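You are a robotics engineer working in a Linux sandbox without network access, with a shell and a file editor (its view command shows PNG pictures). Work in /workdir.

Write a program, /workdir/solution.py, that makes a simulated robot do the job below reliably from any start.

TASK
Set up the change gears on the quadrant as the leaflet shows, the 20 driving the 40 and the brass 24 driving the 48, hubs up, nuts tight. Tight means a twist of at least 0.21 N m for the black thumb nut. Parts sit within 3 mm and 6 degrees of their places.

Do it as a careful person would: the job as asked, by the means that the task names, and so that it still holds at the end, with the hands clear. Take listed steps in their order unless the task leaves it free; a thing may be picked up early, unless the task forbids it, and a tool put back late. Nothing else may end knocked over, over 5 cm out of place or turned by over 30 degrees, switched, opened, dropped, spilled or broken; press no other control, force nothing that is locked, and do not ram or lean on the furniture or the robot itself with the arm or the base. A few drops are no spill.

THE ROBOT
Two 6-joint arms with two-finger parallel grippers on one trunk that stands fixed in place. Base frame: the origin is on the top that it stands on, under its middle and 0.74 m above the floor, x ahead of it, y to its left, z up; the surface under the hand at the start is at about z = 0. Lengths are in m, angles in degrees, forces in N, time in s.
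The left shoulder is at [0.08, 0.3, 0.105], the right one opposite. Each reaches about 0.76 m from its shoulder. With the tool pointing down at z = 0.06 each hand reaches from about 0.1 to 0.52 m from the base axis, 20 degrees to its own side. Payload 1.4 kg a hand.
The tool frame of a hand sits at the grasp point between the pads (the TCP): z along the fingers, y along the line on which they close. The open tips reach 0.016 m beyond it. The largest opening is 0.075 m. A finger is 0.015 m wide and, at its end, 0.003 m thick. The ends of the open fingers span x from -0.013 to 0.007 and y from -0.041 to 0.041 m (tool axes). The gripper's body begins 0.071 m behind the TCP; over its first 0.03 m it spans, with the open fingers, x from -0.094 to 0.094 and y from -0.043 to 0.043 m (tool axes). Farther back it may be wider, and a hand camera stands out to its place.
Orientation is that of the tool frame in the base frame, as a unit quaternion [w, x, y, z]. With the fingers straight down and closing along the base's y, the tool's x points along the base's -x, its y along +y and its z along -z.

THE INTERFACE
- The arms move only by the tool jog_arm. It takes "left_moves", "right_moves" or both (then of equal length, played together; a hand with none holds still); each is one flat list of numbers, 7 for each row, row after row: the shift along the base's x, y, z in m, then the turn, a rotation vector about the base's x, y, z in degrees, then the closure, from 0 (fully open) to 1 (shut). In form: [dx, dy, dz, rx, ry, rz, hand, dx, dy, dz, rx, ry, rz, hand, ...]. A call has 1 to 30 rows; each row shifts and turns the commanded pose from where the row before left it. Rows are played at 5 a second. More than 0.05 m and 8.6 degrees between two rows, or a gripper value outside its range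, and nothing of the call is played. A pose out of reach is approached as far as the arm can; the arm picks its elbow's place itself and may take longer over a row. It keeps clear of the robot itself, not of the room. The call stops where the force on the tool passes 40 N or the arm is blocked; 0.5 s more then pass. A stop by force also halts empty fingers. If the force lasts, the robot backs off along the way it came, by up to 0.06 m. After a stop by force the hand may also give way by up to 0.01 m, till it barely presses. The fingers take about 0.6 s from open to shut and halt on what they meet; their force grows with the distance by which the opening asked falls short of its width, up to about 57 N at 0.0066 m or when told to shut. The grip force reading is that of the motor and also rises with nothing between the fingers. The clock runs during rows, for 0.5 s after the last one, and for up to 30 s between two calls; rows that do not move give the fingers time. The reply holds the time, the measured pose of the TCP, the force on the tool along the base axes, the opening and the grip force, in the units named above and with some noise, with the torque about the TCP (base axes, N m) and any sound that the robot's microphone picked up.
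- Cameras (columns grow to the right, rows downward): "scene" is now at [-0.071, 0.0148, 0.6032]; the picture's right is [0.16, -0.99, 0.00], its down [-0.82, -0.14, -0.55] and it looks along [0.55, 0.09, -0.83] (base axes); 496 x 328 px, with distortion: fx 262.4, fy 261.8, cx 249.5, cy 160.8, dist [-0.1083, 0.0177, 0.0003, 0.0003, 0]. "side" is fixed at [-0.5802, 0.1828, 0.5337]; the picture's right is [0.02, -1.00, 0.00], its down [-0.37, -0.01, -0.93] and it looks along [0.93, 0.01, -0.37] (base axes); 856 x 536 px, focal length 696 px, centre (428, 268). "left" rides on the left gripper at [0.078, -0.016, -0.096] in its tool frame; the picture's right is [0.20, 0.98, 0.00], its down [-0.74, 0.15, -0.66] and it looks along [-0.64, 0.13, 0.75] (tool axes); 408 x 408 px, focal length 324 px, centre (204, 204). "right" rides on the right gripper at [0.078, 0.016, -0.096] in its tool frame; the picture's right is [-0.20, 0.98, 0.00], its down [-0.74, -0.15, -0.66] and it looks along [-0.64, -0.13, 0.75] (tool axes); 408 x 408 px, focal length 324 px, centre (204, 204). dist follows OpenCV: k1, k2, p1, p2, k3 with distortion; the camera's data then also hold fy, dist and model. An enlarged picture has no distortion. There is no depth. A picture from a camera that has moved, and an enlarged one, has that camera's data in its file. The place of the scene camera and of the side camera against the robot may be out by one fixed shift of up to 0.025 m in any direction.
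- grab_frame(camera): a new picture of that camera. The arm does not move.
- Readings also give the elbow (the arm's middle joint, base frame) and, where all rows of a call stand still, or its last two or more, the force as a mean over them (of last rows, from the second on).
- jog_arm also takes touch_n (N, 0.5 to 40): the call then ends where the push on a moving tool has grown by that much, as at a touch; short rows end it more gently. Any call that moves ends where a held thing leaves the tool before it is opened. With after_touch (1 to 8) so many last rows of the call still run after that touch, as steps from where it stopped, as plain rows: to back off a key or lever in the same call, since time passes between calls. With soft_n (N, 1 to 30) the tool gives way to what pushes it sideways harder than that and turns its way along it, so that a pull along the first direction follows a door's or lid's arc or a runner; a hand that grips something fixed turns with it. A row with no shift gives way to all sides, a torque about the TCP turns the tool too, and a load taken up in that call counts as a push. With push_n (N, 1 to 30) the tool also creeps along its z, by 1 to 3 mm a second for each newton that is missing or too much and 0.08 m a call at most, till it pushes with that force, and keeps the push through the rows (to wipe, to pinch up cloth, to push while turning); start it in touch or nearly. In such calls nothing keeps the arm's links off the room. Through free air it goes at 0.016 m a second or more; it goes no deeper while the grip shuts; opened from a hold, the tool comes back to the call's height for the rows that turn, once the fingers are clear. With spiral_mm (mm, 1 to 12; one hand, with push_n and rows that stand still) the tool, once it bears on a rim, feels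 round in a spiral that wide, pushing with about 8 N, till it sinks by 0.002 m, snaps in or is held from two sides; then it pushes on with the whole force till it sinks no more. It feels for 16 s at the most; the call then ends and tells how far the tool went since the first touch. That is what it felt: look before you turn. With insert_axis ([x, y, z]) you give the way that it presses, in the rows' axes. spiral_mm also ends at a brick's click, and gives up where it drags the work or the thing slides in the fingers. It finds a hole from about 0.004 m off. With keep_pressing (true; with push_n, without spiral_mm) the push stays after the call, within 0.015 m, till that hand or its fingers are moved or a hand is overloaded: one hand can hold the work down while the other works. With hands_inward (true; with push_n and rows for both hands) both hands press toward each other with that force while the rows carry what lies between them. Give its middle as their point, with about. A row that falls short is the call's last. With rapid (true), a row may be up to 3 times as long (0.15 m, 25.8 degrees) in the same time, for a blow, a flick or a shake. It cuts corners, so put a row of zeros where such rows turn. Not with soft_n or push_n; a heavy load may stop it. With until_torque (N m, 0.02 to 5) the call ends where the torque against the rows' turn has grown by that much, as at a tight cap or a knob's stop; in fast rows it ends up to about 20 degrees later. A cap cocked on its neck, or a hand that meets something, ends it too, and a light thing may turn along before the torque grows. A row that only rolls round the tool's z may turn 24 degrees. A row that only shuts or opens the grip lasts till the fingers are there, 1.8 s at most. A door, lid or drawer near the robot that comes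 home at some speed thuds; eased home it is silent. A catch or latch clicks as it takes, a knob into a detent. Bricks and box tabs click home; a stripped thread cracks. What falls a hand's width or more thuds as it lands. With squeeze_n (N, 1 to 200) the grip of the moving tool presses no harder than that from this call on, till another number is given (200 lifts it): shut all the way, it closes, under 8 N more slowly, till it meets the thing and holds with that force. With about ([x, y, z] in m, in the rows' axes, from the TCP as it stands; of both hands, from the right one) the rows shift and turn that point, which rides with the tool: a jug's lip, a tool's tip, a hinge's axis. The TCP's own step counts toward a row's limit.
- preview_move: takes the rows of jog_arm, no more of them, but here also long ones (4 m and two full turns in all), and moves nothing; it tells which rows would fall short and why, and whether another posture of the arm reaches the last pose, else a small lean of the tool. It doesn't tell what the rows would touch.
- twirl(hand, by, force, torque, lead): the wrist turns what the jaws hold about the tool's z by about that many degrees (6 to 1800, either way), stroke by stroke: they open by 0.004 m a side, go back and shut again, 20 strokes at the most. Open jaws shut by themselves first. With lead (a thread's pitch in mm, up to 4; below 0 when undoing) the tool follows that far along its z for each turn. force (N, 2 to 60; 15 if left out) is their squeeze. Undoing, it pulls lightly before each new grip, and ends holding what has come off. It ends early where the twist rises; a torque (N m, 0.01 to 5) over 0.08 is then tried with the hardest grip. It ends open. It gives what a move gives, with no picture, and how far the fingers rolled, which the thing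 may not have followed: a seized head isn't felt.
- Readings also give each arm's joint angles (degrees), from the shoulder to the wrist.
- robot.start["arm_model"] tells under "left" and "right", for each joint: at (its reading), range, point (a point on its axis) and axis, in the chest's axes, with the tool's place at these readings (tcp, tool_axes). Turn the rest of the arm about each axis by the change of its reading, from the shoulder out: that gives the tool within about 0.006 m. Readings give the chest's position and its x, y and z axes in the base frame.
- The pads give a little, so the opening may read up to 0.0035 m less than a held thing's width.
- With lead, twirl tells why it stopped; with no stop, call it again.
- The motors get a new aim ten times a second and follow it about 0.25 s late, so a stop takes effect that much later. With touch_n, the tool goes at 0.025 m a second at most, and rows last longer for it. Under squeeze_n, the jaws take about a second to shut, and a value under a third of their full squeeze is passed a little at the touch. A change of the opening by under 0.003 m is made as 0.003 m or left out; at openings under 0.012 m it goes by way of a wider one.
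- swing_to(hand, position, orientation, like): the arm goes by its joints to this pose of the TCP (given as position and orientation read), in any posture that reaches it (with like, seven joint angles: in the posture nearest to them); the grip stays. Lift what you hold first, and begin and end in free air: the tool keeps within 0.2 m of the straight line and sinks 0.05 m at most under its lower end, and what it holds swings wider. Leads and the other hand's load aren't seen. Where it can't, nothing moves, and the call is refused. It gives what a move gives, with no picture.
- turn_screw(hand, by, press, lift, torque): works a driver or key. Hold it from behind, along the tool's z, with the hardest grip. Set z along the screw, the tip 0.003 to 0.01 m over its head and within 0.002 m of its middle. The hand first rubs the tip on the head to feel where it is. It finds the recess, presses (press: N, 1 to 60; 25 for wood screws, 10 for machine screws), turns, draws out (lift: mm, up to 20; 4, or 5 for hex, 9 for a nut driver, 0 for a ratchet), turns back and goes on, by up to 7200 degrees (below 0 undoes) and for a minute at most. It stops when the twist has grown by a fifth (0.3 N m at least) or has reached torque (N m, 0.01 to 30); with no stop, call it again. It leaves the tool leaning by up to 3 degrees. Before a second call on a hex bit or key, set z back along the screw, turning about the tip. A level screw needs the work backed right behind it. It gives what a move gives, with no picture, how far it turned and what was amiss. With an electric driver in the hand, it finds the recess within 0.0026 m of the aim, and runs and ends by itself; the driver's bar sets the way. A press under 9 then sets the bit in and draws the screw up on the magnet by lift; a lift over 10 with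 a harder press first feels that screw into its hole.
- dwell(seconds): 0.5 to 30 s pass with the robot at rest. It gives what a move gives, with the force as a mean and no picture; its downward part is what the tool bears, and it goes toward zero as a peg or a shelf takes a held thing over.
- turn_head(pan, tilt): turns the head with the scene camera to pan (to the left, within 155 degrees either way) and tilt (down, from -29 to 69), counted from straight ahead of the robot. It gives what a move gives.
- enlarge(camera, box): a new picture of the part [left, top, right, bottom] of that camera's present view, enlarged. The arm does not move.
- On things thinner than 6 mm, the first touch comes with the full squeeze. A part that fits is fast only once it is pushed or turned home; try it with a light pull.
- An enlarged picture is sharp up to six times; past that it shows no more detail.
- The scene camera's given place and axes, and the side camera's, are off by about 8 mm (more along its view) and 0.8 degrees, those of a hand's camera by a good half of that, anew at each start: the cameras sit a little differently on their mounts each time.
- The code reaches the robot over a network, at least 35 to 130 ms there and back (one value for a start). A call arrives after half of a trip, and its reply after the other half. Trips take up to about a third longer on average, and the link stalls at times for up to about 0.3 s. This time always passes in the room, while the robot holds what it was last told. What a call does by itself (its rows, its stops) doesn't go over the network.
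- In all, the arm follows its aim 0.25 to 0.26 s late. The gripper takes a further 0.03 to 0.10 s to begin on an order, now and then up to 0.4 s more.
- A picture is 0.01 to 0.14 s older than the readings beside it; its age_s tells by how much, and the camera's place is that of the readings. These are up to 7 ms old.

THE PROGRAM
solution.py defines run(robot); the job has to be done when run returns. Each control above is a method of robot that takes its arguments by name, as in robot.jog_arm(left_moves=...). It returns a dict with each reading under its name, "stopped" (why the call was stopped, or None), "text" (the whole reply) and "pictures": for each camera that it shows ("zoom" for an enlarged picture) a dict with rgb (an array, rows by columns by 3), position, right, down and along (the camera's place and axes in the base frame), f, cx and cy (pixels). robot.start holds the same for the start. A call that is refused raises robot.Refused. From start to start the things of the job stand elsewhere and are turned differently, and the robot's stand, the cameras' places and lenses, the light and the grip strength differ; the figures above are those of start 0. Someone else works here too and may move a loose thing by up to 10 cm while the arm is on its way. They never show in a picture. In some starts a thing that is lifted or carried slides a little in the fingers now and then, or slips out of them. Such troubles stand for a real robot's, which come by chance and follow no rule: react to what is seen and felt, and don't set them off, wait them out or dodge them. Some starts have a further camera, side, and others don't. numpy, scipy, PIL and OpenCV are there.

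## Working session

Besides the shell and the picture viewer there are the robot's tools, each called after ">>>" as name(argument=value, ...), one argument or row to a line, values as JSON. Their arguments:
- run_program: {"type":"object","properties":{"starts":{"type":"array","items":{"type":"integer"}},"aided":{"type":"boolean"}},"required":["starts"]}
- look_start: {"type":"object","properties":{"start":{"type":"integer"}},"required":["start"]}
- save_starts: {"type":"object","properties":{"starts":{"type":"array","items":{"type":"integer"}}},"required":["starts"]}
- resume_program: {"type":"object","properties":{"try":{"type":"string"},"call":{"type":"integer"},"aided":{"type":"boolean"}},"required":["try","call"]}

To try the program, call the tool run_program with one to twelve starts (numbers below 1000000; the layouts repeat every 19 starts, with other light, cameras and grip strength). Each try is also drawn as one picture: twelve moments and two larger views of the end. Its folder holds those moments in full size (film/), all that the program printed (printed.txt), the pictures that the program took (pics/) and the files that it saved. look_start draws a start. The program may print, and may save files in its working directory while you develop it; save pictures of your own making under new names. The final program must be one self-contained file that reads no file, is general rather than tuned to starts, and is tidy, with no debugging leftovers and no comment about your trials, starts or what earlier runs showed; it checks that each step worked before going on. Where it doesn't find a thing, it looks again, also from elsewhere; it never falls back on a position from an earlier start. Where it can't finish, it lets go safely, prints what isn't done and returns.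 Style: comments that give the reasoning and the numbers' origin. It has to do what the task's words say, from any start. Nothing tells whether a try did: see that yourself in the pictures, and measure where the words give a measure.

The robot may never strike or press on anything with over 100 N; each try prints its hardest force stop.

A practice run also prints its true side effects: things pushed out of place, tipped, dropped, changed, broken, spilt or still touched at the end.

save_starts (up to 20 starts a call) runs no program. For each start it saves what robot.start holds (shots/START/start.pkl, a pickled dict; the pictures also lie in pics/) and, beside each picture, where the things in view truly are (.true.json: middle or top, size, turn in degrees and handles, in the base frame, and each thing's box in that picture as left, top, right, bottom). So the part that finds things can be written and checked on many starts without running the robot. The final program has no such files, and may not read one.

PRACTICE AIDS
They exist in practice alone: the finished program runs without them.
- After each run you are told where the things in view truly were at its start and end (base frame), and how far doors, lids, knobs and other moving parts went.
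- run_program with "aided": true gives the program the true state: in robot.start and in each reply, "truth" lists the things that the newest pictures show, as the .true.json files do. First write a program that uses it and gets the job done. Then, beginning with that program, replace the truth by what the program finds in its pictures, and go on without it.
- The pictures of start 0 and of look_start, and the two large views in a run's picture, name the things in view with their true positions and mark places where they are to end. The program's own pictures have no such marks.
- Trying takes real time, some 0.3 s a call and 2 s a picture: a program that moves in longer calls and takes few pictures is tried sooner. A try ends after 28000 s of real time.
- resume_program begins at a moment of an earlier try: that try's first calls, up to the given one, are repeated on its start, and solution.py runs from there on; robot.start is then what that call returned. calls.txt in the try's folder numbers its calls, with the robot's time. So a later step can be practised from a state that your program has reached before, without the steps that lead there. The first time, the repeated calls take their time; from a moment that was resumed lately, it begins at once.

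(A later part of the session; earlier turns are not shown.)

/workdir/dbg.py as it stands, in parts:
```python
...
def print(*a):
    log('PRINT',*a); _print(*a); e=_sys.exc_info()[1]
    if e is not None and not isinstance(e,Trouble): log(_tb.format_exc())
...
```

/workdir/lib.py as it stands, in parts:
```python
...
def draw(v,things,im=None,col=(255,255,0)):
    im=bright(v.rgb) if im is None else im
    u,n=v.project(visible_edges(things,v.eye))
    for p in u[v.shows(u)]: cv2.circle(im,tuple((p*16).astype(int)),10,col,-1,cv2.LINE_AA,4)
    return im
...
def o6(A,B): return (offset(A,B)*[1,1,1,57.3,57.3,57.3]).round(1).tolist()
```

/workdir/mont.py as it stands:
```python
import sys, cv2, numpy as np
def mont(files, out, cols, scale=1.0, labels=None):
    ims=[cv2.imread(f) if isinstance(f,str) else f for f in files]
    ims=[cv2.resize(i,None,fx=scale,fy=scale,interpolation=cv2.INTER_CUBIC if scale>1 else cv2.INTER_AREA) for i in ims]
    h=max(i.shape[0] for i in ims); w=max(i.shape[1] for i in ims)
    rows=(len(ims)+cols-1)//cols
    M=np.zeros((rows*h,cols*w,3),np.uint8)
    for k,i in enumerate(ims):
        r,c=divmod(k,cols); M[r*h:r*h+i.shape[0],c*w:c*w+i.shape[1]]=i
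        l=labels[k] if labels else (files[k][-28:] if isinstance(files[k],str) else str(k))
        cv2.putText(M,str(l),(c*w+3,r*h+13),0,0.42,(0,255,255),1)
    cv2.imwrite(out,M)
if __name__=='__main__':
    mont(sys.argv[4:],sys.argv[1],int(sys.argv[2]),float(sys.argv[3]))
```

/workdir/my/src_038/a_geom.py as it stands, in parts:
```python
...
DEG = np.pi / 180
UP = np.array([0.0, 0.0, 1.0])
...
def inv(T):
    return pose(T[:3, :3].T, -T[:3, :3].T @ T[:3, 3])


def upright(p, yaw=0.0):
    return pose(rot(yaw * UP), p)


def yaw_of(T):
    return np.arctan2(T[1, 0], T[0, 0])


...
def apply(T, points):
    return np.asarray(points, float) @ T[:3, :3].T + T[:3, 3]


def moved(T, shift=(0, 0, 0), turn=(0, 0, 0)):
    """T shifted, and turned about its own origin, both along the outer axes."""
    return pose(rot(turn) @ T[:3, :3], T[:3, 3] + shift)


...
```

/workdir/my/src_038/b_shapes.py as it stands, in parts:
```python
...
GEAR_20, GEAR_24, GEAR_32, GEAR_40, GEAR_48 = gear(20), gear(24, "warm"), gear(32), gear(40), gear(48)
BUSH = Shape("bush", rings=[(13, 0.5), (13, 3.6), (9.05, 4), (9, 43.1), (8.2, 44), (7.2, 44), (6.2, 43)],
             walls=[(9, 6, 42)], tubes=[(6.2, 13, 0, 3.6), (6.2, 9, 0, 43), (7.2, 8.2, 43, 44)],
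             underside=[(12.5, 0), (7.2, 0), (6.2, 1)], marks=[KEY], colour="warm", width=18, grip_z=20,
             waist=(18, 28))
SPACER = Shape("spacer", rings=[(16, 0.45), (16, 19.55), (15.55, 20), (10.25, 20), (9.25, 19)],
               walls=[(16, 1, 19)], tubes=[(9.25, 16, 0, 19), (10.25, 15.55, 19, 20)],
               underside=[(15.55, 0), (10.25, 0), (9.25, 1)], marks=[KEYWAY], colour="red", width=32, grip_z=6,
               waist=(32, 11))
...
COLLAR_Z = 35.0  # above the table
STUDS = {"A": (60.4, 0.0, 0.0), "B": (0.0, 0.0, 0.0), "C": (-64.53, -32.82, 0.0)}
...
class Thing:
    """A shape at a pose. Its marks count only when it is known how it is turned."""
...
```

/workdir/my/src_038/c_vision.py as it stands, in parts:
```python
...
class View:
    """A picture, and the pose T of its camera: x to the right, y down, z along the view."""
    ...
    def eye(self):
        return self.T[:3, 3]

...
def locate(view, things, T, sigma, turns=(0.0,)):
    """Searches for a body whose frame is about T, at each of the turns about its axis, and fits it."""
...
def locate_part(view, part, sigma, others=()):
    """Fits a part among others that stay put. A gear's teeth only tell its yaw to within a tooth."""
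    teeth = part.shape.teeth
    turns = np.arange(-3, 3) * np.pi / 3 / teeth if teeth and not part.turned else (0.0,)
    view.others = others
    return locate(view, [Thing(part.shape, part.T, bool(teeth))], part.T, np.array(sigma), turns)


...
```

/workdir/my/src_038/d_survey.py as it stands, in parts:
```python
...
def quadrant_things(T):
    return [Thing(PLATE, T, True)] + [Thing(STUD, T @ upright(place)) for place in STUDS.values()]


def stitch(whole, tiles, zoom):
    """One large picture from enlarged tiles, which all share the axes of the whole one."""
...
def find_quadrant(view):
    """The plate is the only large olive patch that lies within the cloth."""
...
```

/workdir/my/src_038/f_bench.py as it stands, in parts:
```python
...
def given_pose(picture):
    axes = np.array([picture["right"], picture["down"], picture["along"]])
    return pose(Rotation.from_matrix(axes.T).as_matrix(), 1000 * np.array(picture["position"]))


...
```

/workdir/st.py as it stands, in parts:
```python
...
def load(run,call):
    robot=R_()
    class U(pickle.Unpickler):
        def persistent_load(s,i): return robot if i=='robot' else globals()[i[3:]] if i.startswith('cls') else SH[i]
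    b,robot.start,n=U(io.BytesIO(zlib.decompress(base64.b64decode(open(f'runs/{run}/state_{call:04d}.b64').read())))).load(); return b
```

View /workdir/my/c344.png

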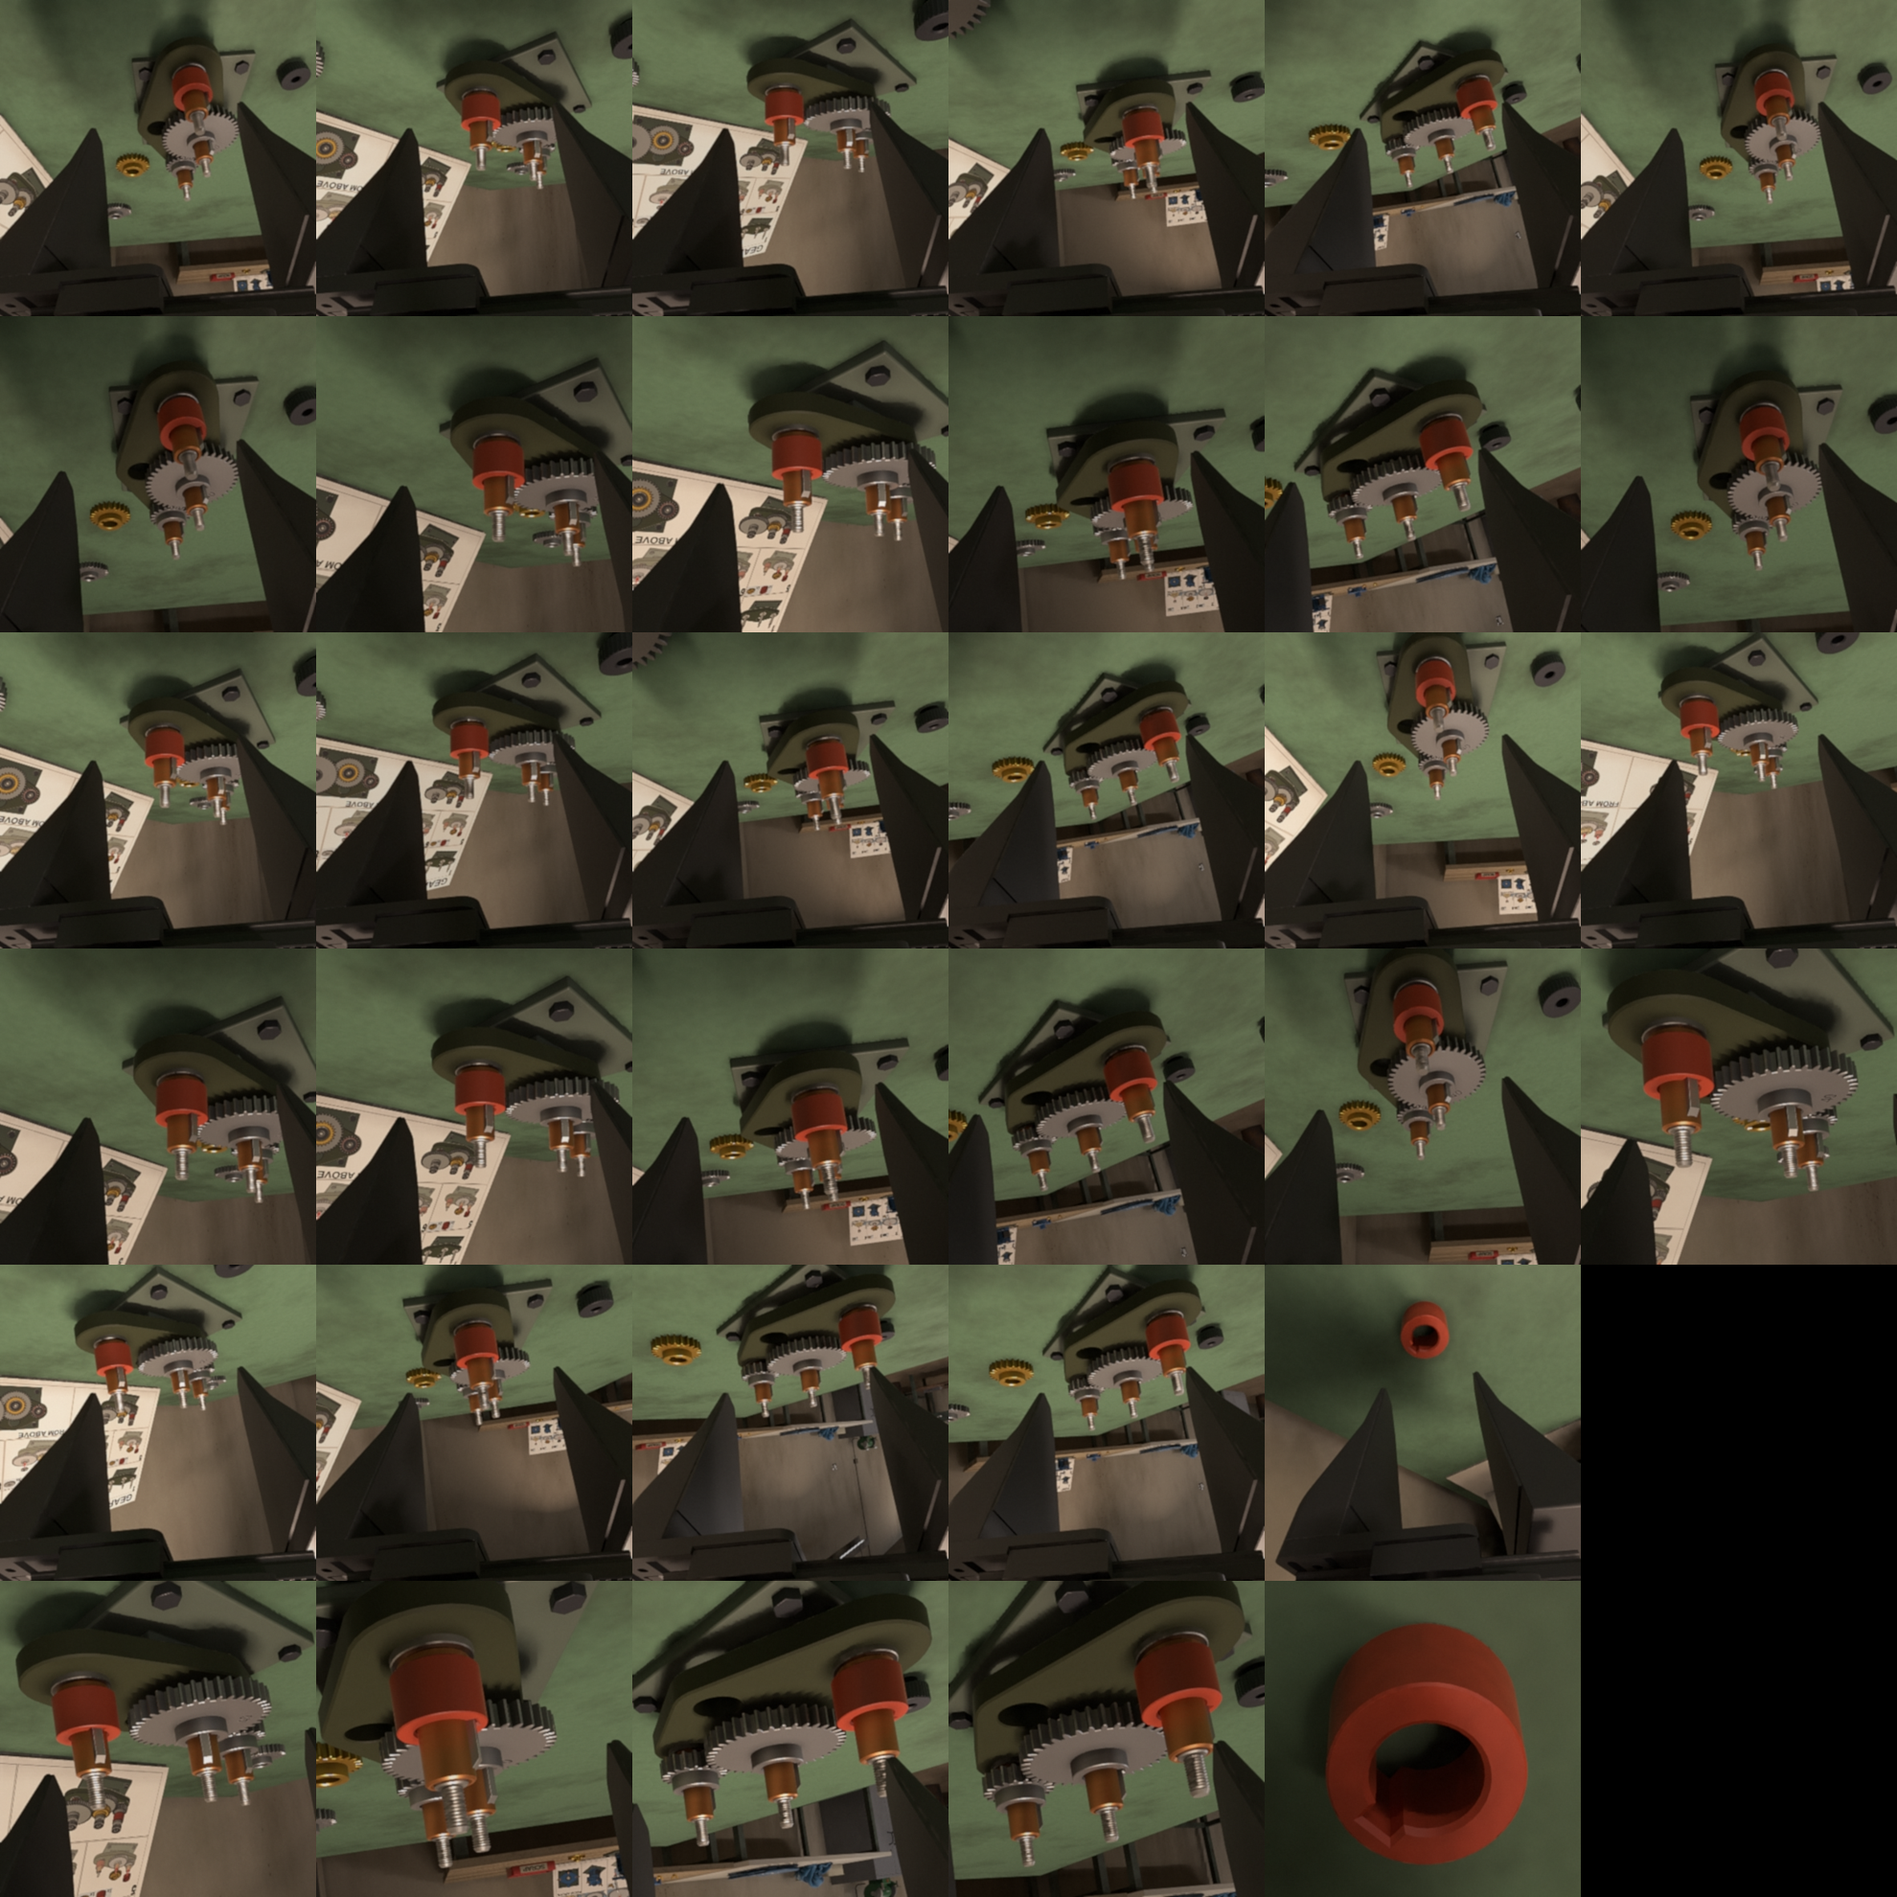

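```bash
cd /workdir; grep -n "^def \|^class " src/c_vision.py; sed -n '/^class View/,/^def stitch/p' src/c_vision.py | head -330; cat runs/038_start344/pics/618_zoom.json; cat runs/038_start344/pics/617_right.json; ls runs/038_start344; cat lib.py | head -60
```

```text
13:class View:
109:def slider(view, scale, reach):
123:def search(view, guesses, pivot, spread, grain):
143:class Fit:
182:def nearest_edges(view, pixels, normals, reach):
194:def locate(view, things, T, sigma, turns=(0.0,)):
222:def locate_part(view, part, sigma, others=()):
230:def edge_strength(view, edges):
239:def key_scores(view, thing, others, yaws):
268:def key_yaw(view, thing, others=(), roughly=False):
class View:
    """A picture, and the pose T of its camera: x to the right, y down, z along the view."""

    def __init__(self, picture, T):
        self.rgb, self.f, self.T = picture["rgb"], picture["f"], T
        self.centre = np.array([picture["cx"], picture["cy"]]) - 0.5
        self.size = np.array(self.rgb.shape[1::-1])
        self.covered = np.zeros(self.rgb.shape[:2], np.uint8)
        # The square root gives edges in shadow as much weight as bright ones.
        self.root = np.sqrt(self.rgb.astype(np.float32) + 4)
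        self.others = ()  # things that may hide what is being fitted
        self.cache = {}

    @property
    def eye(self):
        return self.T[:3, 3]

    def pixels(self, points):
        X = apply(inv(self.T), points)
        return self.centre + self.f * X[..., :2] / np.maximum(X[..., 2:], 1)

    def ground(self, pixels, z):
        """The points at height z that the pixels show."""
        rays = np.insert((np.asarray(pixels) - self.centre) / self.f, 2, 1, -1) @ self.T[:3, :3].T
        return self.eye + rays * (z - self.eye[2]) / np.minimum(rays[..., 2:], -0.01)

    def mm_per_pixel(self, point):
        return max(apply(inv(self.T), point)[2], 30) / self.f

    def project(self, edges):
        """Pixels of edge points, and the directions across the edge there."""
        u = self.pixels(edges[:, :3])
        along = self.pixels(edges[:, :3] + 0.01 * edges[:, 3:]) - u
        return u, along[:, ::-1] * [1, -1] / (np.linalg.norm(along, axis=1, keepdims=True) + 1e-12)

    def paint(self, image, hulls, corner=(0, 0), value=1):
        for points in hulls:
            points = points[apply(inv(self.T), points)[:, 2] > 15]
            if len(points) > 2:
                hull = cv2.convexHull(np.round(8 * (self.pixels(points) - corner)).astype(np.int32))
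                cv2.fillConvexPoly(image, hull, value, shift=3)
        return image

    def cover(self, hulls):
        """Marks what stands in the way, with a rim of four pixels."""
        self.covered |= cv2.dilate(self.paint(np.zeros_like(self.covered), hulls), np.ones((9, 9)))

    def shows(self, pixels):
        x, y = np.clip(np.round(pixels), 0, self.size - 1).astype(int).T
        return ((pixels > 3) & (pixels < self.size - 4)).all(1) & (self.covered[y, x] == 0)

    def slopes(self, blur, scale=1.0):
        """Gradients of the three colours along x and y, in units of the picture's own grain."""
        if (blur, scale) not in self.cache:
            image = cv2.resize(self.root, None, fx=scale, fy=scale, interpolation=cv2.INTER_AREA)
            image = cv2.GaussianBlur(image, (0, 0), blur)
            g = np.dstack([cv2.Sobel(image, cv2.CV_32F, *order, ksize=1) / 2 for order in ((1, 0), (0, 1))])
            grain = np.percentile(np.linalg.norm(g[::3, ::3], axis=2), 35)
            self.cache[blur, scale] = g / max(grain, 0.02)
        return self.cache[blur, scale]

    def across(self, pixels, normals, steps, blur=0.8):
        """Edge strength along the normals, averaged over three pixels of the edge's length."""
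        g, total = self.slopes(blur), 0
        for k in (-1.5, 0, 1.5):
            start = pixels + k * normals[:, ::-1] * [-1, 1]
            at = (start[:, None] + normals[:, None] * steps[:, None]).astype(np.float32)
            for i in (0, 1):
                part = np.ascontiguousarray(g[..., 3 * i:3 * i + 3])
                total = total + cv2.remap(part, at, None, cv2.INTER_LINEAR) * normals[:, i, None, None]
        return np.linalg.norm(total, axis=2) / 3

    def edge_maps(self, scale):
        """For each direction, 0 to 1: how clearly an edge across it passes each pixel."""
        if scale not in self.cache:
            g = self.slopes(0.9, scale)
            G = [np.linalg.norm(g[..., :3] * np.float32(np.cos(a)) + g[..., 3:] * np.float32(np.sin(a)), axis=2)
                 for a in np.arange(DIRECTIONS) * np.pi / DIRECTIONS]
            G = [np.maximum(G[k] - G[k - DIRECTIONS // 2], 0) for k in range(DIRECTIONS)]
            self.cache[scale] = np.array([cv2.GaussianBlur(e / (e + 3), (0, 0), 0.7) for e in G])
        return self.cache[scale]

    def chroma(self):
        L = np.log(cv2.GaussianBlur(self.rgb.astype(np.float32), (0, 0), 1.2) + 3)
        return L[..., [0, 2]] - L[..., 1:2]

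    def material(self, name):
        """Where the picture shows that material. An eighth of the picture has to be cloth."""
        if "material" not in self.cache:
            chroma = self.chroma()
            lit = chroma[self.rgb[..., 1] > 25]
            chroma -= np.median(lit[lit[:, 0] <= np.percentile(lit[:, 0], 20)], 0) if len(lit) else 0
            self.cache["material"] = np.argmin([((chroma - np.float32(m[1:])) ** 2).sum(2) for m in MATERIALS], 0)
        return np.array([m[0] == name for m in MATERIALS], np.uint8)[self.cache["material"]]


def slider(view, scale, reach):
    """A function that tells how well the scaled picture bears out some edges, at each shift by up to reach."""
    maps, side = np.pad(view.edge_maps(scale), ((0, 0), (reach + 1,) * 2, (reach + 1,) * 2)), 2 * reach + 1

    def slide(edges):
        u, n = view.project(edges)
        seen = view.shows(u)
        bins = np.round(np.arctan2(n[seen, 1], n[seen, 0]) / np.pi * DIRECTIONS).astype(int) % DIRECTIONS
        corners = np.round((u[seen] + 0.5) * scale - 0.5).astype(int) + 1
        return sum(maps[k, y:y + side, x:x + side] for k, (x, y) in zip(bins, corners)) / (seen.sum() + 10)

    return slide


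def search(view, guesses, pivot, spread, grain):
    """Tries each guess (a set of edges) at every shift in the picture, in steps of grain mm.

    Returns the index of the best guess and its shift in the world.
    """
    mm = view.mm_per_pixel(pivot)
    scale = min(1.0, 2 ** (round(2 * np.log2(mm / grain)) / 2))
    reach = int(2.5 * spread * scale / mm) + 2
    slide = slider(view, scale, reach)
    steps = np.arange(-reach, reach + 1) * mm / scale
    penalty = 0.01 * (steps ** 2 + steps[:, None] ** 2) / (spread + grain) ** 2
    best = (-1.0, 0, np.zeros(3))
    for index, edges in enumerate(guesses):
        score = slide(edges) - penalty
        if score.max() > best[0]:
            y, x = np.unravel_index(score.argmax(), score.shape)
            best = (score.max(), index, view.T[:3, :2] @ steps[[x, y]])
    return best[1:]


class Fit:
    """Moves things, as one body, onto the edges in a picture.

    expected is where the body's frame T should be, and sigma its doubt (shift, then turn).
    The result is T, its covariance, and the share of the edges that the picture bears out.
    """

    def __init__(self, view, things, T, expected, sigma):
        local = [(thing, inv(T) @ thing.T) for thing in things]
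        mm = view.mm_per_pixel(T[:3, 3])
        # Blur and chamfers leave the apparent size in doubt by about 0.15 mm, and with it the range.
        # A seventh unknown, a false shift along the line of sight, takes that up.
        size = np.std(visible_edges(things, view.eye)[:, :3], 0).max() * 1.4
        sight = (T[:3, 3] - view.eye) * 0.15 / size
        prior = np.diag(1 / np.r_[sigma, 1.0] ** 2)
        x = np.r_[offset(expected, T), 0.0]
        H, self.share = prior, 0.0
        for window in (1.0, 0.8, 0.6, 0.45, 0.3, 0.3, 0.3):
            seeming = moved(expected, x[:3] + x[6] * sight, x[3:6])
            edges = visible_edges([Thing(t.shape, seeming @ L, t.turned) for t, L in local], view.eye, view.others)
            u, n = view.project(edges)
            seen = view.shows(u)
            if seen.sum() < 20:
                break
            P, u, n = edges[seen, :3], u[seen], n[seen]
            reach = max(window / mm, 1.5 + 1.5 * window)
            miss, weight = nearest_edges(view, u, n, reach)
            weight /= (1 + (miss / (0.35 * reach)) ** 2) ** 2
            normal = np.stack([((view.pixels(P + 0.01 * e) - u) * n).sum(1) / 0.01 for e in np.eye(3)], 1)
            J = np.c_[normal, np.cross(P - seeming[:3, 3], normal), normal @ sight]
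            # Neighbouring points err together, so four of them count as one measurement.
            Jw = J * (weight / 4 / (0.3 ** 2 + (0.05 / mm) ** 2))[:, None]
            H = Jw.T @ J + prior
            x += np.linalg.solve(H, Jw.T @ miss - prior @ x)
            self.share = weight.mean()
        self.T, self.covariance = moved(expected, x[:3], x[3:6]), np.linalg.inv(H)[:6, :6]
        self.seeming = moved(self.T, x[6] * sight)


def nearest_edges(view, pixels, normals, reach):
    """How far along its normal each pixel is from an edge, and how clear that edge is, 0 to 1."""
    steps = np.arange(-np.ceil(reach) - 1, np.ceil(reach) + 1.1, 0.5)
    g = view.across(pixels, normals, steps)
    peaks = g[:, 1:-1] * ((g[:, 1:-1] >= g[:, 2:]) & (g[:, 1:-1] > g[:, :-2]))
    i = (np.minimum(peaks, 10) * np.exp(-(steps[1:-1] / reach) ** 2)).argmax(1)
    k = np.arange(len(pixels))
    a, b, c = g[k, i], g[k, i + 1], g[k, i + 2]
    between = np.clip(0.25 * (a - c) / np.minimum(a - 2 * b + c, -1e-6), -0.5, 0.5)
    return steps[i + 1] + between, np.clip((peaks[k, i] - 1) / 3, 0, 1)


def locate(view, things, T, sigma, turns=(0.0,)):
    """Searches for a body whose frame is about T, at each of the turns about its axis, and fits it."""
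    def body(frame):
        return [Thing(thing.shape, frame @ inv(T) @ thing.T, thing.turned) for thing in things]

    def outline(frame):
        edges = visible_edges(body(frame), view.eye, view.others)
        return place_edges(inv(frame), edges[::len(edges) // 400 + 1])

    sight = T[:3, 3] - view.eye
    points = visible_edges(things, view.eye)[:, :3]
    size = np.linalg.norm(points - points.mean(0), axis=1).max()
    # Shifts across the view are all tried. Range and turns are tried in steps that halve each round.
    spread = max(sigma[:3])
    steps = 1.2 * np.array([np.linalg.norm(sight * sigma[:3]) / (sight @ sight), *sigma[3:]])
    frames = [T @ upright((0, 0, 0), turn) for turn in turns]
    expected = None
    while expected is None or size * steps.max() > 0.4:
        grain = max(0.3, spread / 15, size * steps.max() / 2.5)
        grid = list(itertools.product(*[(0, -step, step) if size * step > 0.8 * grain else (0,) for step in steps]))
        trials = [(moved(frame, sight * d, turn), edges) for frame, edges in zip(frames, map(outline, frames))
                  for d, *turn in grid]
        index, shift = search(view, [place_edges(*trial) for trial in trials], T[:3, 3], spread, grain)
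        expected = frames[index // len(grid)] if expected is None else expected
        frames, spread, steps = [moved(trials[index][0], shift)], max(spread / 3, 1), steps * 0.6
    return Fit(view, body(frames[0]), frames[0], expected, sigma)


def locate_part(view, part, sigma, others=()):
    """Fits a part among others that stay put. A gear's teeth only tell its yaw to within a tooth."""
    teeth = part.shape.teeth
    turns = np.arange(-3, 3) * np.pi / 3 / teeth if teeth and not part.turned else (0.0,)
    view.others = others
    return locate(view, [Thing(part.shape, part.T, bool(teeth))], part.T, np.array(sigma), turns)


def edge_strength(view, edges):
    """0 to 1 for each edge point; not a number where the picture does not show it."""
    if not len(edges):
        return np.empty(0)
    u, n = view.project(edges)
    g = view.across(u, n, np.array([-1.0, 0, 1]) * max(0.7, 0.15 / view.mm_per_pixel(edges[0, :3]))).max(1)
    return np.where(view.shows(u), g / (g + 4), np.nan)


def key_scores(view, thing, others, yaws):
    """For each yaw, 0 to 1: how well the picture shows the thing's key or keyway there."""
    mm = view.mm_per_pixel(thing.place)
    plain, across = view.project(visible_edges([Thing(thing.shape, thing.T), *others], view.eye))
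    tree = cKDTree(plain)
    frames = [spun(thing.T, yaw) for yaw in yaws]
    marks = KEY if thing.shape is BUSH else KEYWAY
    edges = np.vstack([place_edges(T, marks) for T in frames])
    strength = edge_strength(view, edges)
    for other in (thing, *others):
        strength[other.hides(edges[:, :3], view.eye)] = np.nan
    # An edge that runs along one of the round edges would be there without the key, too.
    u, n = view.project(edges)
    distance, k = tree.query(u)
    strength[(distance * mm < 1.2) & (np.abs(((u - plain[k]) * across[k]).sum(1)) * mm < 0.5)
             & (np.abs((n * across[k]).sum(1)) > 0.9)] = np.nan
    strength = strength.reshape(len(yaws), -1)
    scores = np.nansum(strength, 1) / (np.isfinite(strength).sum(1) + 0.25 * len(marks))
    if thing.shape is BUSH:
        return scores
    # The notch also differs in colour from the face round it. Closing wipes out a printed number's strokes.
    notch = [(x, y, 20) for x in (10.4, 11.1, 11.8) for y in (-2, -1, 0, 1, 2)]
    u = view.pixels(np.array([apply(T, notch) for T in frames])).astype(np.float32)
    wiped = cv2.morphologyEx(cv2.GaussianBlur(view.root, (0, 0), 0.7), cv2.MORPH_CLOSE, np.ones((int(1 / mm) + 1,) * 2))
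    colours = cv2.remap(wiped, u, None, cv2.INTER_LINEAR)
    contrast = np.median(np.linalg.norm(colours - np.median(colours, (0, 1)), axis=2), 1)
    return scores * np.sqrt(ndimage.maximum_filter1d(contrast, len(yaws) // 15 | 1, mode="wrap") / contrast.max())


def key_yaw(view, thing, others=(), roughly=False):
    """The direction of the key or keyway, if the picture leaves no doubt. A gear's lies under a tooth."""
    yaws = yaw_of(thing.T) + np.linspace(0, 2 * np.pi, thing.shape.teeth or 240, endpoint=False)
    scores = key_scores(view, thing, others, yaws)
    best = yaws[scores.argmax()]
    rival = scores[np.abs(wrap(yaws - best)) > 25 * DEG].max()
    if thing.shape is BUSH:
        # A bare wall scores up to 0.34. From the side, a key's direction only shows to about 20 degrees.
        aside = abs(wrap(best - np.arctan2(*(view.eye - thing.place)[1::-1])))
        if roughly and aside < 95 * DEG and scores.max() > 0.41:
            return best
        if aside > 75 * DEG or scores.max() < 0.35:
            return None
    return best if scores.max() > max(0.15, 1.35 * rival) else None
{"position": [0.2601, 0.0267, 0.2076], "right": [-0.6879, 0.7206, 0.0872], "down": [0.3536, 0.2278, 0.9072], "along": [0.6339, 0.6549, -0.4115], "f": 392.0, "cx": 181.6, "cy": 247.0, "age_s": 0.053}{"position": [0.2601, 0.0267, 0.2075], "right": [-0.6878, 0.7206, 0.0872], "down": [0.3536, 0.2278, 0.9072], "along": [0.6339, 0.6549, -0.4115], "f": 323.8, "cx": 204.0, "cy": 204.0, "age_s": 0.027}calls.txt
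film
film.png
pics
printed.txt
solution.py
import glob,pickle,time,json,os
exec(''.join(open(f).read() for f in sorted(glob.glob('/workdir/src/[a-z]_*.py'))))
from mont import mont

K={'keyed bush':BUSH,'red gear spacer':SPACER,'gear washer':WASHER,'black thumb nut':NUT,'forty tooth gear':GEAR_40,'forty-eight tooth gear':GEAR_48,'twenty-four tooth gear':GEAR_24,'twenty tooth gear':GEAR_20,'thirty-two tooth gear':GEAR_32}
def campose(p): return pose(Rotation.from_matrix(np.array([p['right'],p['down'],p['along']]).T).as_matrix(),1000*np.array(p['position']))
def bright(rgb): return (255*(rgb[:,:,::-1]/255.)**.6).astype(np.uint8)
def draw(v,things,im=None,col=(255,255,0)):
    im=bright(v.rgb) if im is None else im
    u,n=v.project(visible_edges(things,v.eye))
    for p in u[v.shows(u)]: cv2.circle(im,tuple((p*16).astype(int)),10,col,-1,cv2.LINE_AA,4)
    return im
SH={s.name:s for s in list(globals().values()) if isinstance(s,Shape)}
def views(run):
    for n,call,rgb,f,c,VT,cov,things,T,sigma,res in pickle.load(open(f'runs/{run}/views.pkl','rb')):
        if n==0: continue
        v=View(dict(rgb=rgb,f=f,cx=c[0]+.5,cy=c[1]+.5),VT); v.covered=cov
        yield n,v,[Thing(SH[a],b,c) for a,b,c in things],T,sigma,res
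def o6(A,B): return (offset(A,B)*[1,1,1,57.3,57.3,57.3]).round(1).tolist()
```

```bash
cd /workdir; grep -n "^STEPS" -A8 src/*.py; grep -n "^SEATS\|^STUDS\|^COLLAR_Z\|^ATTEMPTS\|^PATIENCE" src/*.py; grep -n "def stud_pose" -A6 src/*.py; grep -n "def zoom_in" -A18 src/*.py;  grep -n "def enlarged" -A12 src/*.py; grep -n "class Thing" -A25 src/b_shapes.py; grep -n "sight_assembly" src/*.py; nproc
```

```text
src/h_job.py:6:STEPS = ([(BUSH, stud) for stud in "ABC"]
src/h_job.py-7-         + [(GEAR_20, "A"), (SPACER, "C"), (GEAR_40, "B"), (SPACER, "A"), (GEAR_24, "B"), (GEAR_48, "C")]
src/h_job.py-8-         + [(WASHER, stud) for stud in "ABC"] + [(NUT, stud) for stud in "ABC"])
src/h_job.py-9-SEATS = [0.0, 4.0, 24.0, 44.0, 49.0]  # heights above the collar, from the bush up to the nut
src/h_job.py-10-DRIVERS = {GEAR_40: GEAR_20, GEAR_48: GEAR_24}
src/h_job.py-11-SEATED = 2.5  # a picture gives a part's height to about 1 mm
src/h_job.py-12-THREAD_PITCH = 1.25  # M8
src/h_job.py-13-TIGHT = 0.21  # N m
src/h_job.py-14-NUT_OPENING = 46.0  # leaves 9 mm on either side while the hand swings back round a nut
src/b_shapes.py:111:COLLAR_Z = 35.0  # above the table
src/b_shapes.py:112:STUDS = {"A": (60.4, 0.0, 0.0), "B": (0.0, 0.0, 0.0), "C": (-64.53, -32.82, 0.0)}
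src/h_job.py:9:SEATS = [0.0, 4.0, 24.0, 44.0, 49.0]  # heights above the collar, from the bush up to the nut
src/h_job.py:18:ATTEMPTS = 15
src/h_job.py:19:PATIENCE = 2400  # seconds for one step: enough to search the whole bench twice
src/h_job.py:30:    def stud_pose(self, stud, height, yaw):
src/h_job.py-31-        return upright(apply(self.quadrant, STUDS[stud]) + UP * height, yaw)
src/h_job.py-32-
src/h_job.py-33-    def stud_under(self, place):
src/h_job.py-34-        return next((stud for stud in STUDS if apart(place, apply(self.quadrant, STUDS[stud])) < 20), None)
src/h_job.py-35-
src/h_job.py-36-    def finished(self):
src/e_arm.py:226:def zoom_in(robot, camera, view, points):
src/e_arm.py-227-    """An enlarged picture of the points. view gives the camera's lens and its present pose."""
src/e_arm.py-228-    u = view.pixels(points)
src/e_arm.py-229-    # Past six times an enlarged picture shows no more detail.
src/e_arm.py-230-    size = view.size * np.clip((np.ptp(u, axis=0) / view.size).max(), 1 / 6, 1)
src/e_arm.py-231-    corner = np.clip((u.min(0) + u.max(0) - size) / 2, 0, view.size - size)
src/e_arm.py-232-    return enlarged(robot, camera, (*corner, *(corner + size)))
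src/e_arm.py-233-
src/e_arm.py-234-
src/e_arm.py-235-class Obstacles:
src/e_arm.py-236-    """Things as solids that reach down to the table. Those that end below floor are taken to be 12 mm lower."""
src/e_arm.py-237-
src/e_arm.py-238-    def __init__(self, things, floor=-np.inf):
src/e_arm.py-239-        solids = [(inv(T), size) for thing in things for T, *size in thing.solids()]
src/e_arm.py-240-        self.frames, self.sizes = (np.array(column, float) for column in zip(*solids))
src/e_arm.py-241-        self.sizes[(self.frames[:, 2, 2] > 0.99) & (self.sizes[:, 4] - self.frames[:, 2, 3] < floor), 4] -= 12
src/e_arm.py-242-
src/e_arm.py-243-    def gaps(self, balls):
src/e_arm.py-244-        """For each solid, its distance from the nearest ball."""
src/e_arm.py:222:def enlarged(robot, camera, box):
src/e_arm.py-223-    return robot.enlarge(camera=camera, box=[int(v) for v in box])["pictures"]["zoom"]
src/e_arm.py-224-
src/e_arm.py-225-
src/e_arm.py-226-def zoom_in(robot, camera, view, points):
src/e_arm.py-227-    """An enlarged picture of the points. view gives the camera's lens and its present pose."""
src/e_arm.py-228-    u = view.pixels(points)
src/e_arm.py-229-    # Past six times an enlarged picture shows no more detail.
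src/e_arm.py-230-    size = view.size * np.clip((np.ptp(u, axis=0) / view.size).max(), 1 / 6, 1)
src/e_arm.py-231-    corner = np.clip((u.min(0) + u.max(0) - size) / 2, 0, view.size - size)
src/e_arm.py-232-    return enlarged(robot, camera, (*corner, *(corner + size)))
src/e_arm.py-233-
src/e_arm.py-234-
156:class Thing:
157-    """A shape at a pose. Its marks count only when it is known how it is turned."""
158-
159-    def __init__(self, shape, T, turned=False):
160-        self.shape, self.T, self.turned = shape, T, turned
161-        self.surveyed = False  # whether the head measured its place, together with its neighbours'
162-        self.fallen = False  # whether it may be tilted or lie on something; of a held part, whether its pose is lost
163-        self.relays = 0  # how often it was moved nearer
164-
165-    @property
166-    def place(self):
167-        return self.T[:3, 3]
168-
169-    @property
170-    def middle(self):
171-        return apply(self.T, UP * self.shape.height / 2)
172-
173-    @property
174-    def bottom(self):
175-        return np.vstack(self.hulls())[:, 2].min()
176-
177-    @property
178-    def top(self):
179-        """The point over its middle that is level with its highest one."""
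180-        return np.r_[self.middle[:2], np.vstack(self.hulls())[:, 2].max()]
181-
src/f_bench.py:205:    def sight_assembly(self, arm, shift_doubt, turn_doubt, stud="B", hidden=(), without=None):
src/f_bench.py:227:            view, T, fit = self.sight_assembly(arm, *doubts)
src/h_job.py:207:        view, T, fit = self.sight_assembly(arm, 3, 0.7 * DEG, stud, guesses, without=stack[-1])
src/h_job.py:245:            view, frame, fit = self.sight_assembly(arm, *doubts, stud, [arm.in_hand()])
2
```

```bash
cd /workdir; cat > my/t47.py <<'E'
import sys; sys.path.insert(0,'/workdir')
from lib import *
from PIL import Image
d='runs/038_start344/pics/'
def pic(n):
    p=json.load(open(d+n+'.json')); p['rgb']=np.array(Image.open(d+n+'.png').convert('RGB')); return p
names=sorted([f[:-5] for f in os.listdir(d) if f.endswith('.json')],key=lambda s:int(s.split('_')[0]))
z=[n for n in names if n.endswith('zoom')][:17]
whole,*tiles=[pic(n) for n in z]
view=View(stitch(whole,tiles,3.2),given_pose(whole))
fit=find_quadrant(view); print(fit.share,fit.T[:3,3],yaw_of(fit.T)/DEG)
Q=upright((*fit.T[:2,3],COLLAR_Z),yaw_of(fit.T))
pickle.dump(Q,open('my/q344.pkl','wb'))
def sp(s,h): return upright(apply(Q,STUDS[s])+UP*h,0)
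things=quadrant_things(Q)+[Thing(BUSH,sp('A',0)),Thing(GEAR_20,sp('A',4)),Thing(BUSH,sp('B',0)),Thing(GEAR_40,sp('B',4)),Thing(BUSH,sp('C',0)),Thing(SPACER,sp('C',4))]
ims=[]
for n in (617,621,625,631,635,1059,1063,1067):
    p=pic(f'{n+1}_zoom'); v=View(p,given_pose(p))
    im=draw(v,things,col=(0,0,255))
    out=[]
    for s,t in ((25,2.5),(40,2.5),(40,4)):
        t0=time.time(); f=locate(v,things,Q,np.repeat([s,t*DEG],3)); out.append((round(f.share,2),o6(Q,f.T),round(time.time()-t0,1)))
    print(n,*out,sep='\n   ')
    ims.append(draw(v,[Thing(t.shape,f.T@inv(Q)@t.T) for t in things],im))
cv2.imwrite('my/c344b.png',np.vstack([np.hstack([cv2.resize(i,(480,480)) for i in ims[k:k+4]]) for k in (0,4)]))
E
python3 my/t47.py
```

```text
0.7545745033914185 [413.97720573 194.73989073  17.05026397] 30.412094536697644
617
   (np.float64(0.26), [-22.1, 34.2, 32.0, 2.1, -5.8, 0.0], 1.1)
   (np.float64(0.21), [-16.5, 45.5, 12.9, -0.1, 0.5, 0.1], 0.4)
   (np.float64(0.31), [-18.6, 39.1, 30.4, 4.3, -5.7, -0.6], 1.1)
621
   (np.float64(0.16), [19.0, 52.4, -25.6, -3.9, 1.5, -1.5], 1.0)
   (np.float64(0.16), [36.8, 60.3, -32.3, 1.0, 1.3, 0.4], 0.4)
   (np.float64(0.13), [4.0, 49.3, -25.8, -3.6, 11.3, -5.9], 1.0)
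625
   (np.float64(0.2), [9.3, 46.2, -23.7, 0.2, 8.5, 0.4], 1.1)
   (np.float64(0.17), [49.0, 42.9, -29.5, -1.0, -1.0, -1.0], 0.4)
   (np.float64(0.2), [13.3, 39.1, -24.8, -1.8, 12.3, -9.5], 1.0)
631
   (np.float64(0.18), [-8.9, 4.9, 41.5, -5.0, 6.5, 3.6], 1.1)
   (np.float64(0.24), [11.4, 87.0, 43.2, 0.5, 0.4, -0.6], 0.4)
   (np.float64(0.18), [-5.0, 141.7, 89.3, -5.9, 0.5, 1.4], 0.9)
635
   (np.float64(0.16), [-19.2, 26.3, -20.4, -7.4, 0.7, 1.8], 1.1)
   (np.float64(0.11), [-21.0, 25.7, -21.9, 0.4, 0.7, -0.0], 0.4)
   (np.float64(0.14), [15.7, 69.6, 89.7, -4.9, -8.7, 6.8], 1.1)
1059
   (np.float64(0.23), [-13.4, 48.3, 13.7, 0.7, -0.6, -1.8], 1.1)
   (np.float64(0.19), [-33.2, 28.8, 36.9, 0.9, 0.4, 0.2], 0.4)
   (np.float64(0.37), [-19.7, 43.8, 32.0, 6.3, -4.7, -0.6], 1.0)
1063
   (np.float64(0.13), [-12.2, 38.6, -19.0, -6.5, 4.4, 0.6], 0.9)
   (np.float64(0.13), [-72.7, 14.1, -5.0, 6.3, 1.4, 5.0], 0.7)
   (np.float64(0.14), [23.2, 47.1, -31.8, -0.4, 8.9, -5.7], 0.9)
1067
   (np.float64(0.12), [20.5, 36.8, -29.6, -3.9, 7.4, -4.4], 1.2)
   (np.float64(0.12), [-97.2, 12.6, 5.5, -4.6, 6.6, -1.8], 0.9)
   (np.float64(0.15), [22.1, 38.5, -31.7, -2.1, 11.5, -5.9], 0.9)
```

View /workdir/my/c344b.png

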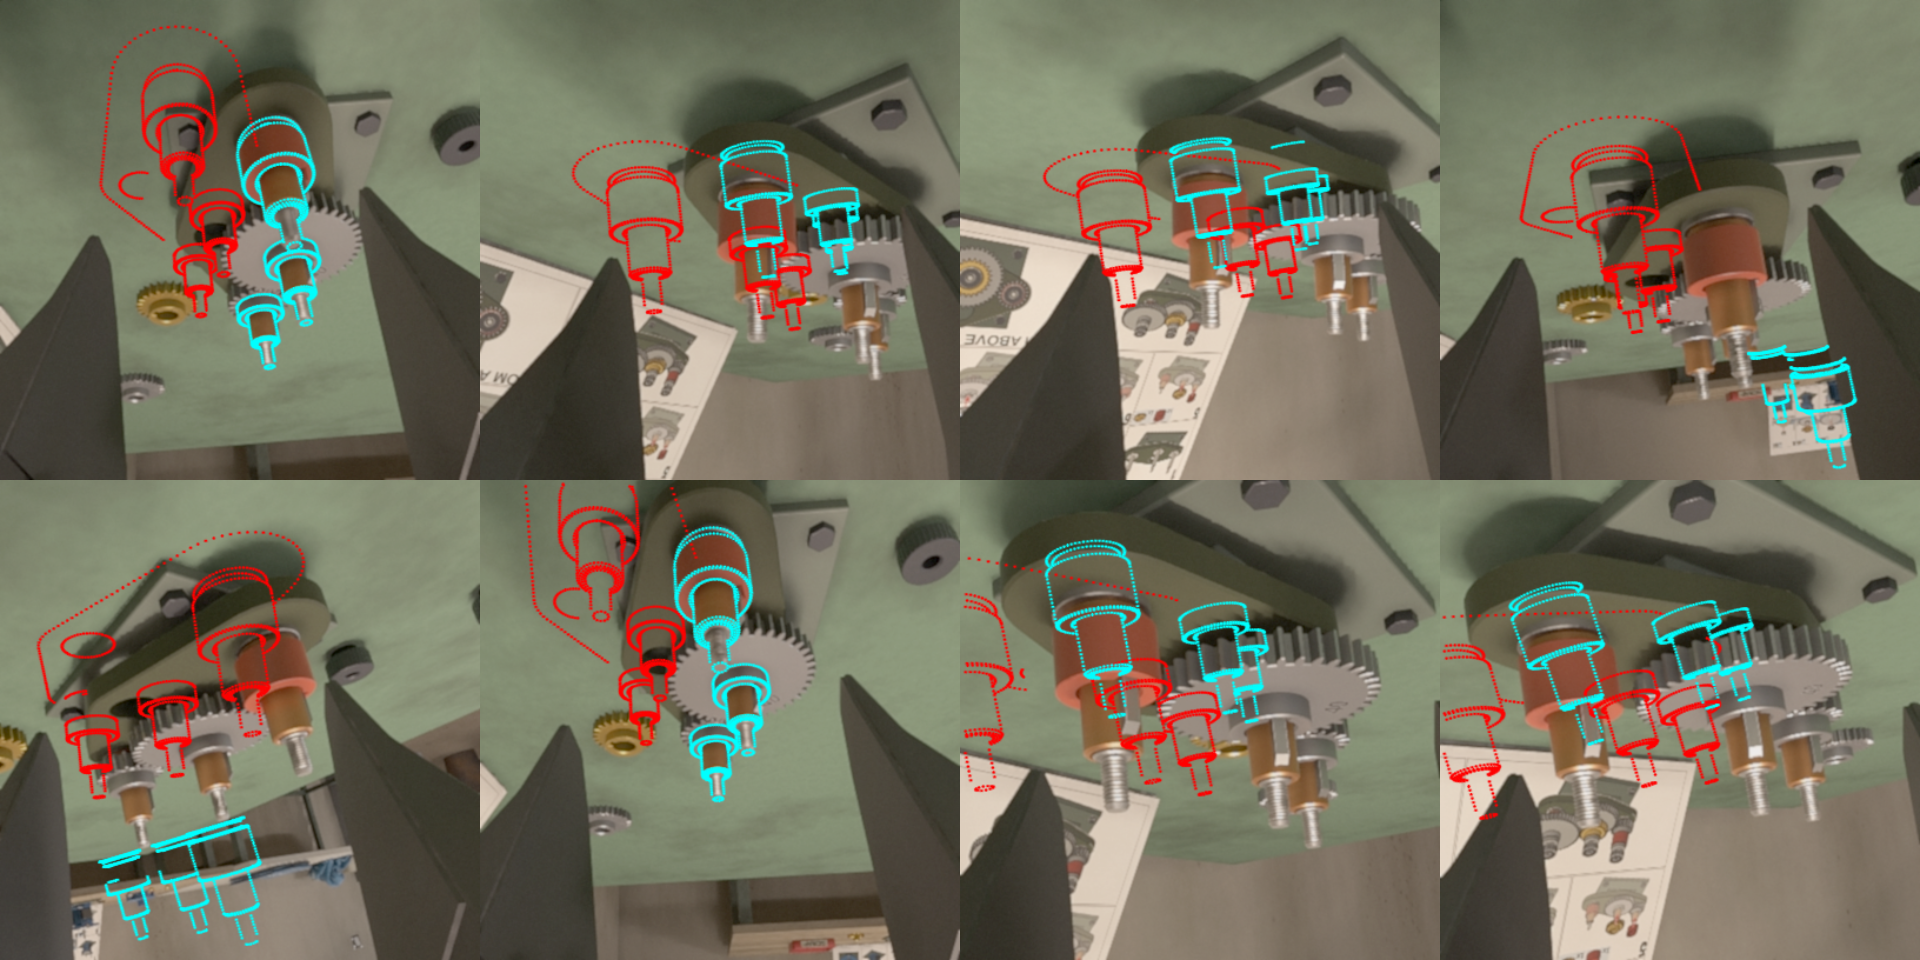

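```bash
cd /workdir; cat > my/t48.py <<'E'
import sys; sys.path.insert(0,'/workdir')
from lib import *
from PIL import Image
d='runs/038_start344/pics/'
def pic(n):
    p=json.load(open(d+n+'.json')); p['rgb']=np.array(Image.open(d+n+'.png').convert('RGB')); return p
Q=pickle.load(open('my/q344.pkl','rb'))
def sp(s,h): return upright(apply(Q,STUDS[s])+UP*h,0)
base=quadrant_things(Q)+[Thing(BUSH,sp('A',0)),Thing(BUSH,sp('B',0)),Thing(BUSH,sp('C',0)),Thing(SPACER,sp('C',4))]
gears=[Thing(GEAR_20,sp('A',4)),Thing(GEAR_40,sp('B',4))]
def wide(view,things,T,sigma,turns):
    start,trials=view.T,[]
    for turn in turns:
        view.T=moved(start,np.zeros(3),turn)
        trials.append((locate(view,things,T,sigma),view.T))
    fit,view.T=max(trials,key=lambda p:p[0].share)
    return fit,[round(float(f.share),2) for f,_ in trials]
six=5*DEG*np.vstack([np.zeros(3),np.eye(3),-np.eye(3)])
eight=4*DEG*np.vstack([np.zeros(3),list(itertools.product((-1,1),repeat=3))])
sig=np.repeat([25,2.5*DEG],3)
p=pic('1060_zoom'); v=View(p,given_pose(p))
f,s=wide(v,base+gears,Q,sig,eight); print(s)
v.T=Q@inv(f.T)@v.T
g2=[]
for g in gears:
    r=locate_part(v,g,[.3,.3,.3,.002,.002,.1],base); print(r.share); g2.append(Thing(g.shape,upright(g.place,yaw_of(r.T)),True))
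things=base+g2
pickle.dump([(t.shape.name,t.T,t.turned) for t in things],open('my/a344.pkl','wb'))
ims=[]
for n in (617,621,625,631,635,658,662,666):
    for nm,turns in (('six',six),('eight',eight)):
        p=pic(f'{n+1}_zoom'); v=View(p,given_pose(p)); T0=v.T
        t0=time.time(); f,s=wide(v,things,Q,sig,turns)
        print(n,nm,s,o6(T0,Q@inv(f.T)@v.T),round(time.time()-t0,1),flush=True)
    ims.append(draw(v,[Thing(t.shape,f.T@inv(Q)@t.T,t.turned) for t in things]))
cv2.imwrite('my/c344b.png',np.vstack([np.hstack([cv2.resize(i,(480,480)) for i in ims[k:k+4]]) for k in (0,4)]))
E
OMP_NUM_THREADS=1 python3 my/t48.py
```

```text
[0.35, 0.31, 0.2, 0.38, 0.26, 0.18, 0.14, 0.21, 0.13]
0.387918480251385
0.4589730563351693
617 six [0.23, 0.15, 0.41, 0.22, 0.4, 0.19, 0.22] [34.0, -25.4, 2.7, -6.1, 5.1, 0.5] 6.9
617 eight [0.23, 0.34, 0.22, 0.4, 0.23, 0.15, 0.09, 0.22, 0.11] [33.8, -25.5, 2.0, -6.0, 5.0, 0.5] 8.1
621 six [0.15, 0.14, 0.15, 0.15, 0.17, 0.13, 0.14] [-29.9, -59.7, -2.6, 0.2, -5.9, 0.6] 6.6
621 eight [0.15, 0.17, 0.17, 0.16, 0.14, 0.14, 0.19, 0.15, 0.16] [10.9, -77.4, -47.6, 6.3, -7.5, 6.0] 8.2
625 six [0.15, 0.17, 0.16, 0.13, 0.16, 0.15, 0.16] [29.6, -7.5, -44.4, 8.1, -6.9, -3.5] 6.4
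625 eight [0.15, 0.15, 0.16, 0.15, 0.14, 0.17, 0.13, 0.17, 0.14] [-18.6, 15.6, -13.1, 2.8, -2.2, -8.8] 7.9
631 six [0.22, 0.14, 0.16, 0.15, 0.21, 0.18, 0.25] [5.7, -35.3, -28.8, 0.6, 0.2, -3.7] 6.6
631 eight [0.22, 0.23, 0.15, 0.3, 0.25, 0.11, 0.09, 0.16, 0.16] [-28.5, 24.1, -36.5, -1.5, 0.0, -7.8] 9.0
635 six [0.18, 0.13, 0.13, 0.17, 0.28, 0.15, 0.16] [35.6, -28.3, 8.1, -5.8, 6.4, 2.5] 6.7
635 eight [0.18, 0.15, 0.15, 0.13, 0.16, 0.13, 0.13, 0.14, 0.14] [35.5, -40.5, -38.0, 7.2, -0.9, 5.1] 7.8
658 six [0.33, 0.19, 0.34, 0.16, 0.4, 0.2, 0.29] [34.8, -25.8, 3.2, -6.1, 5.1, 0.5] 6.0
658 eight [0.33, 0.14, 0.21, 0.39, 0.27, 0.18, 0.19, 0.2, 0.13] [34.7, -26.3, 2.3, -5.9, 4.9, 0.6] 7.6
662 six [0.15, 0.15, 0.16, 0.13, 0.15, 0.17, 0.15] [-22.5, -66.6, -28.1, -1.2, -11.7, 3.0] 6.0
662 eight [0.15, 0.16, 0.16, 0.16, 0.16, 0.21, 0.15, 0.12, 0.15] [5.1, -57.8, -45.0, 5.3, -7.3, 2.1] 7.2
666 six [0.15, 0.16, 0.15, 0.17, 0.15, 0.15, 0.16] [4.4, -61.5, -23.4, -0.6, -4.6, 8.3] 6.4
666 eight [0.15, 0.17, 0.15, 0.16, 0.14, 0.16, 0.16, 0.15, 0.16] [-23.5, -35.0, -25.4, -1.6, -9.9, -0.4] 8.3
```

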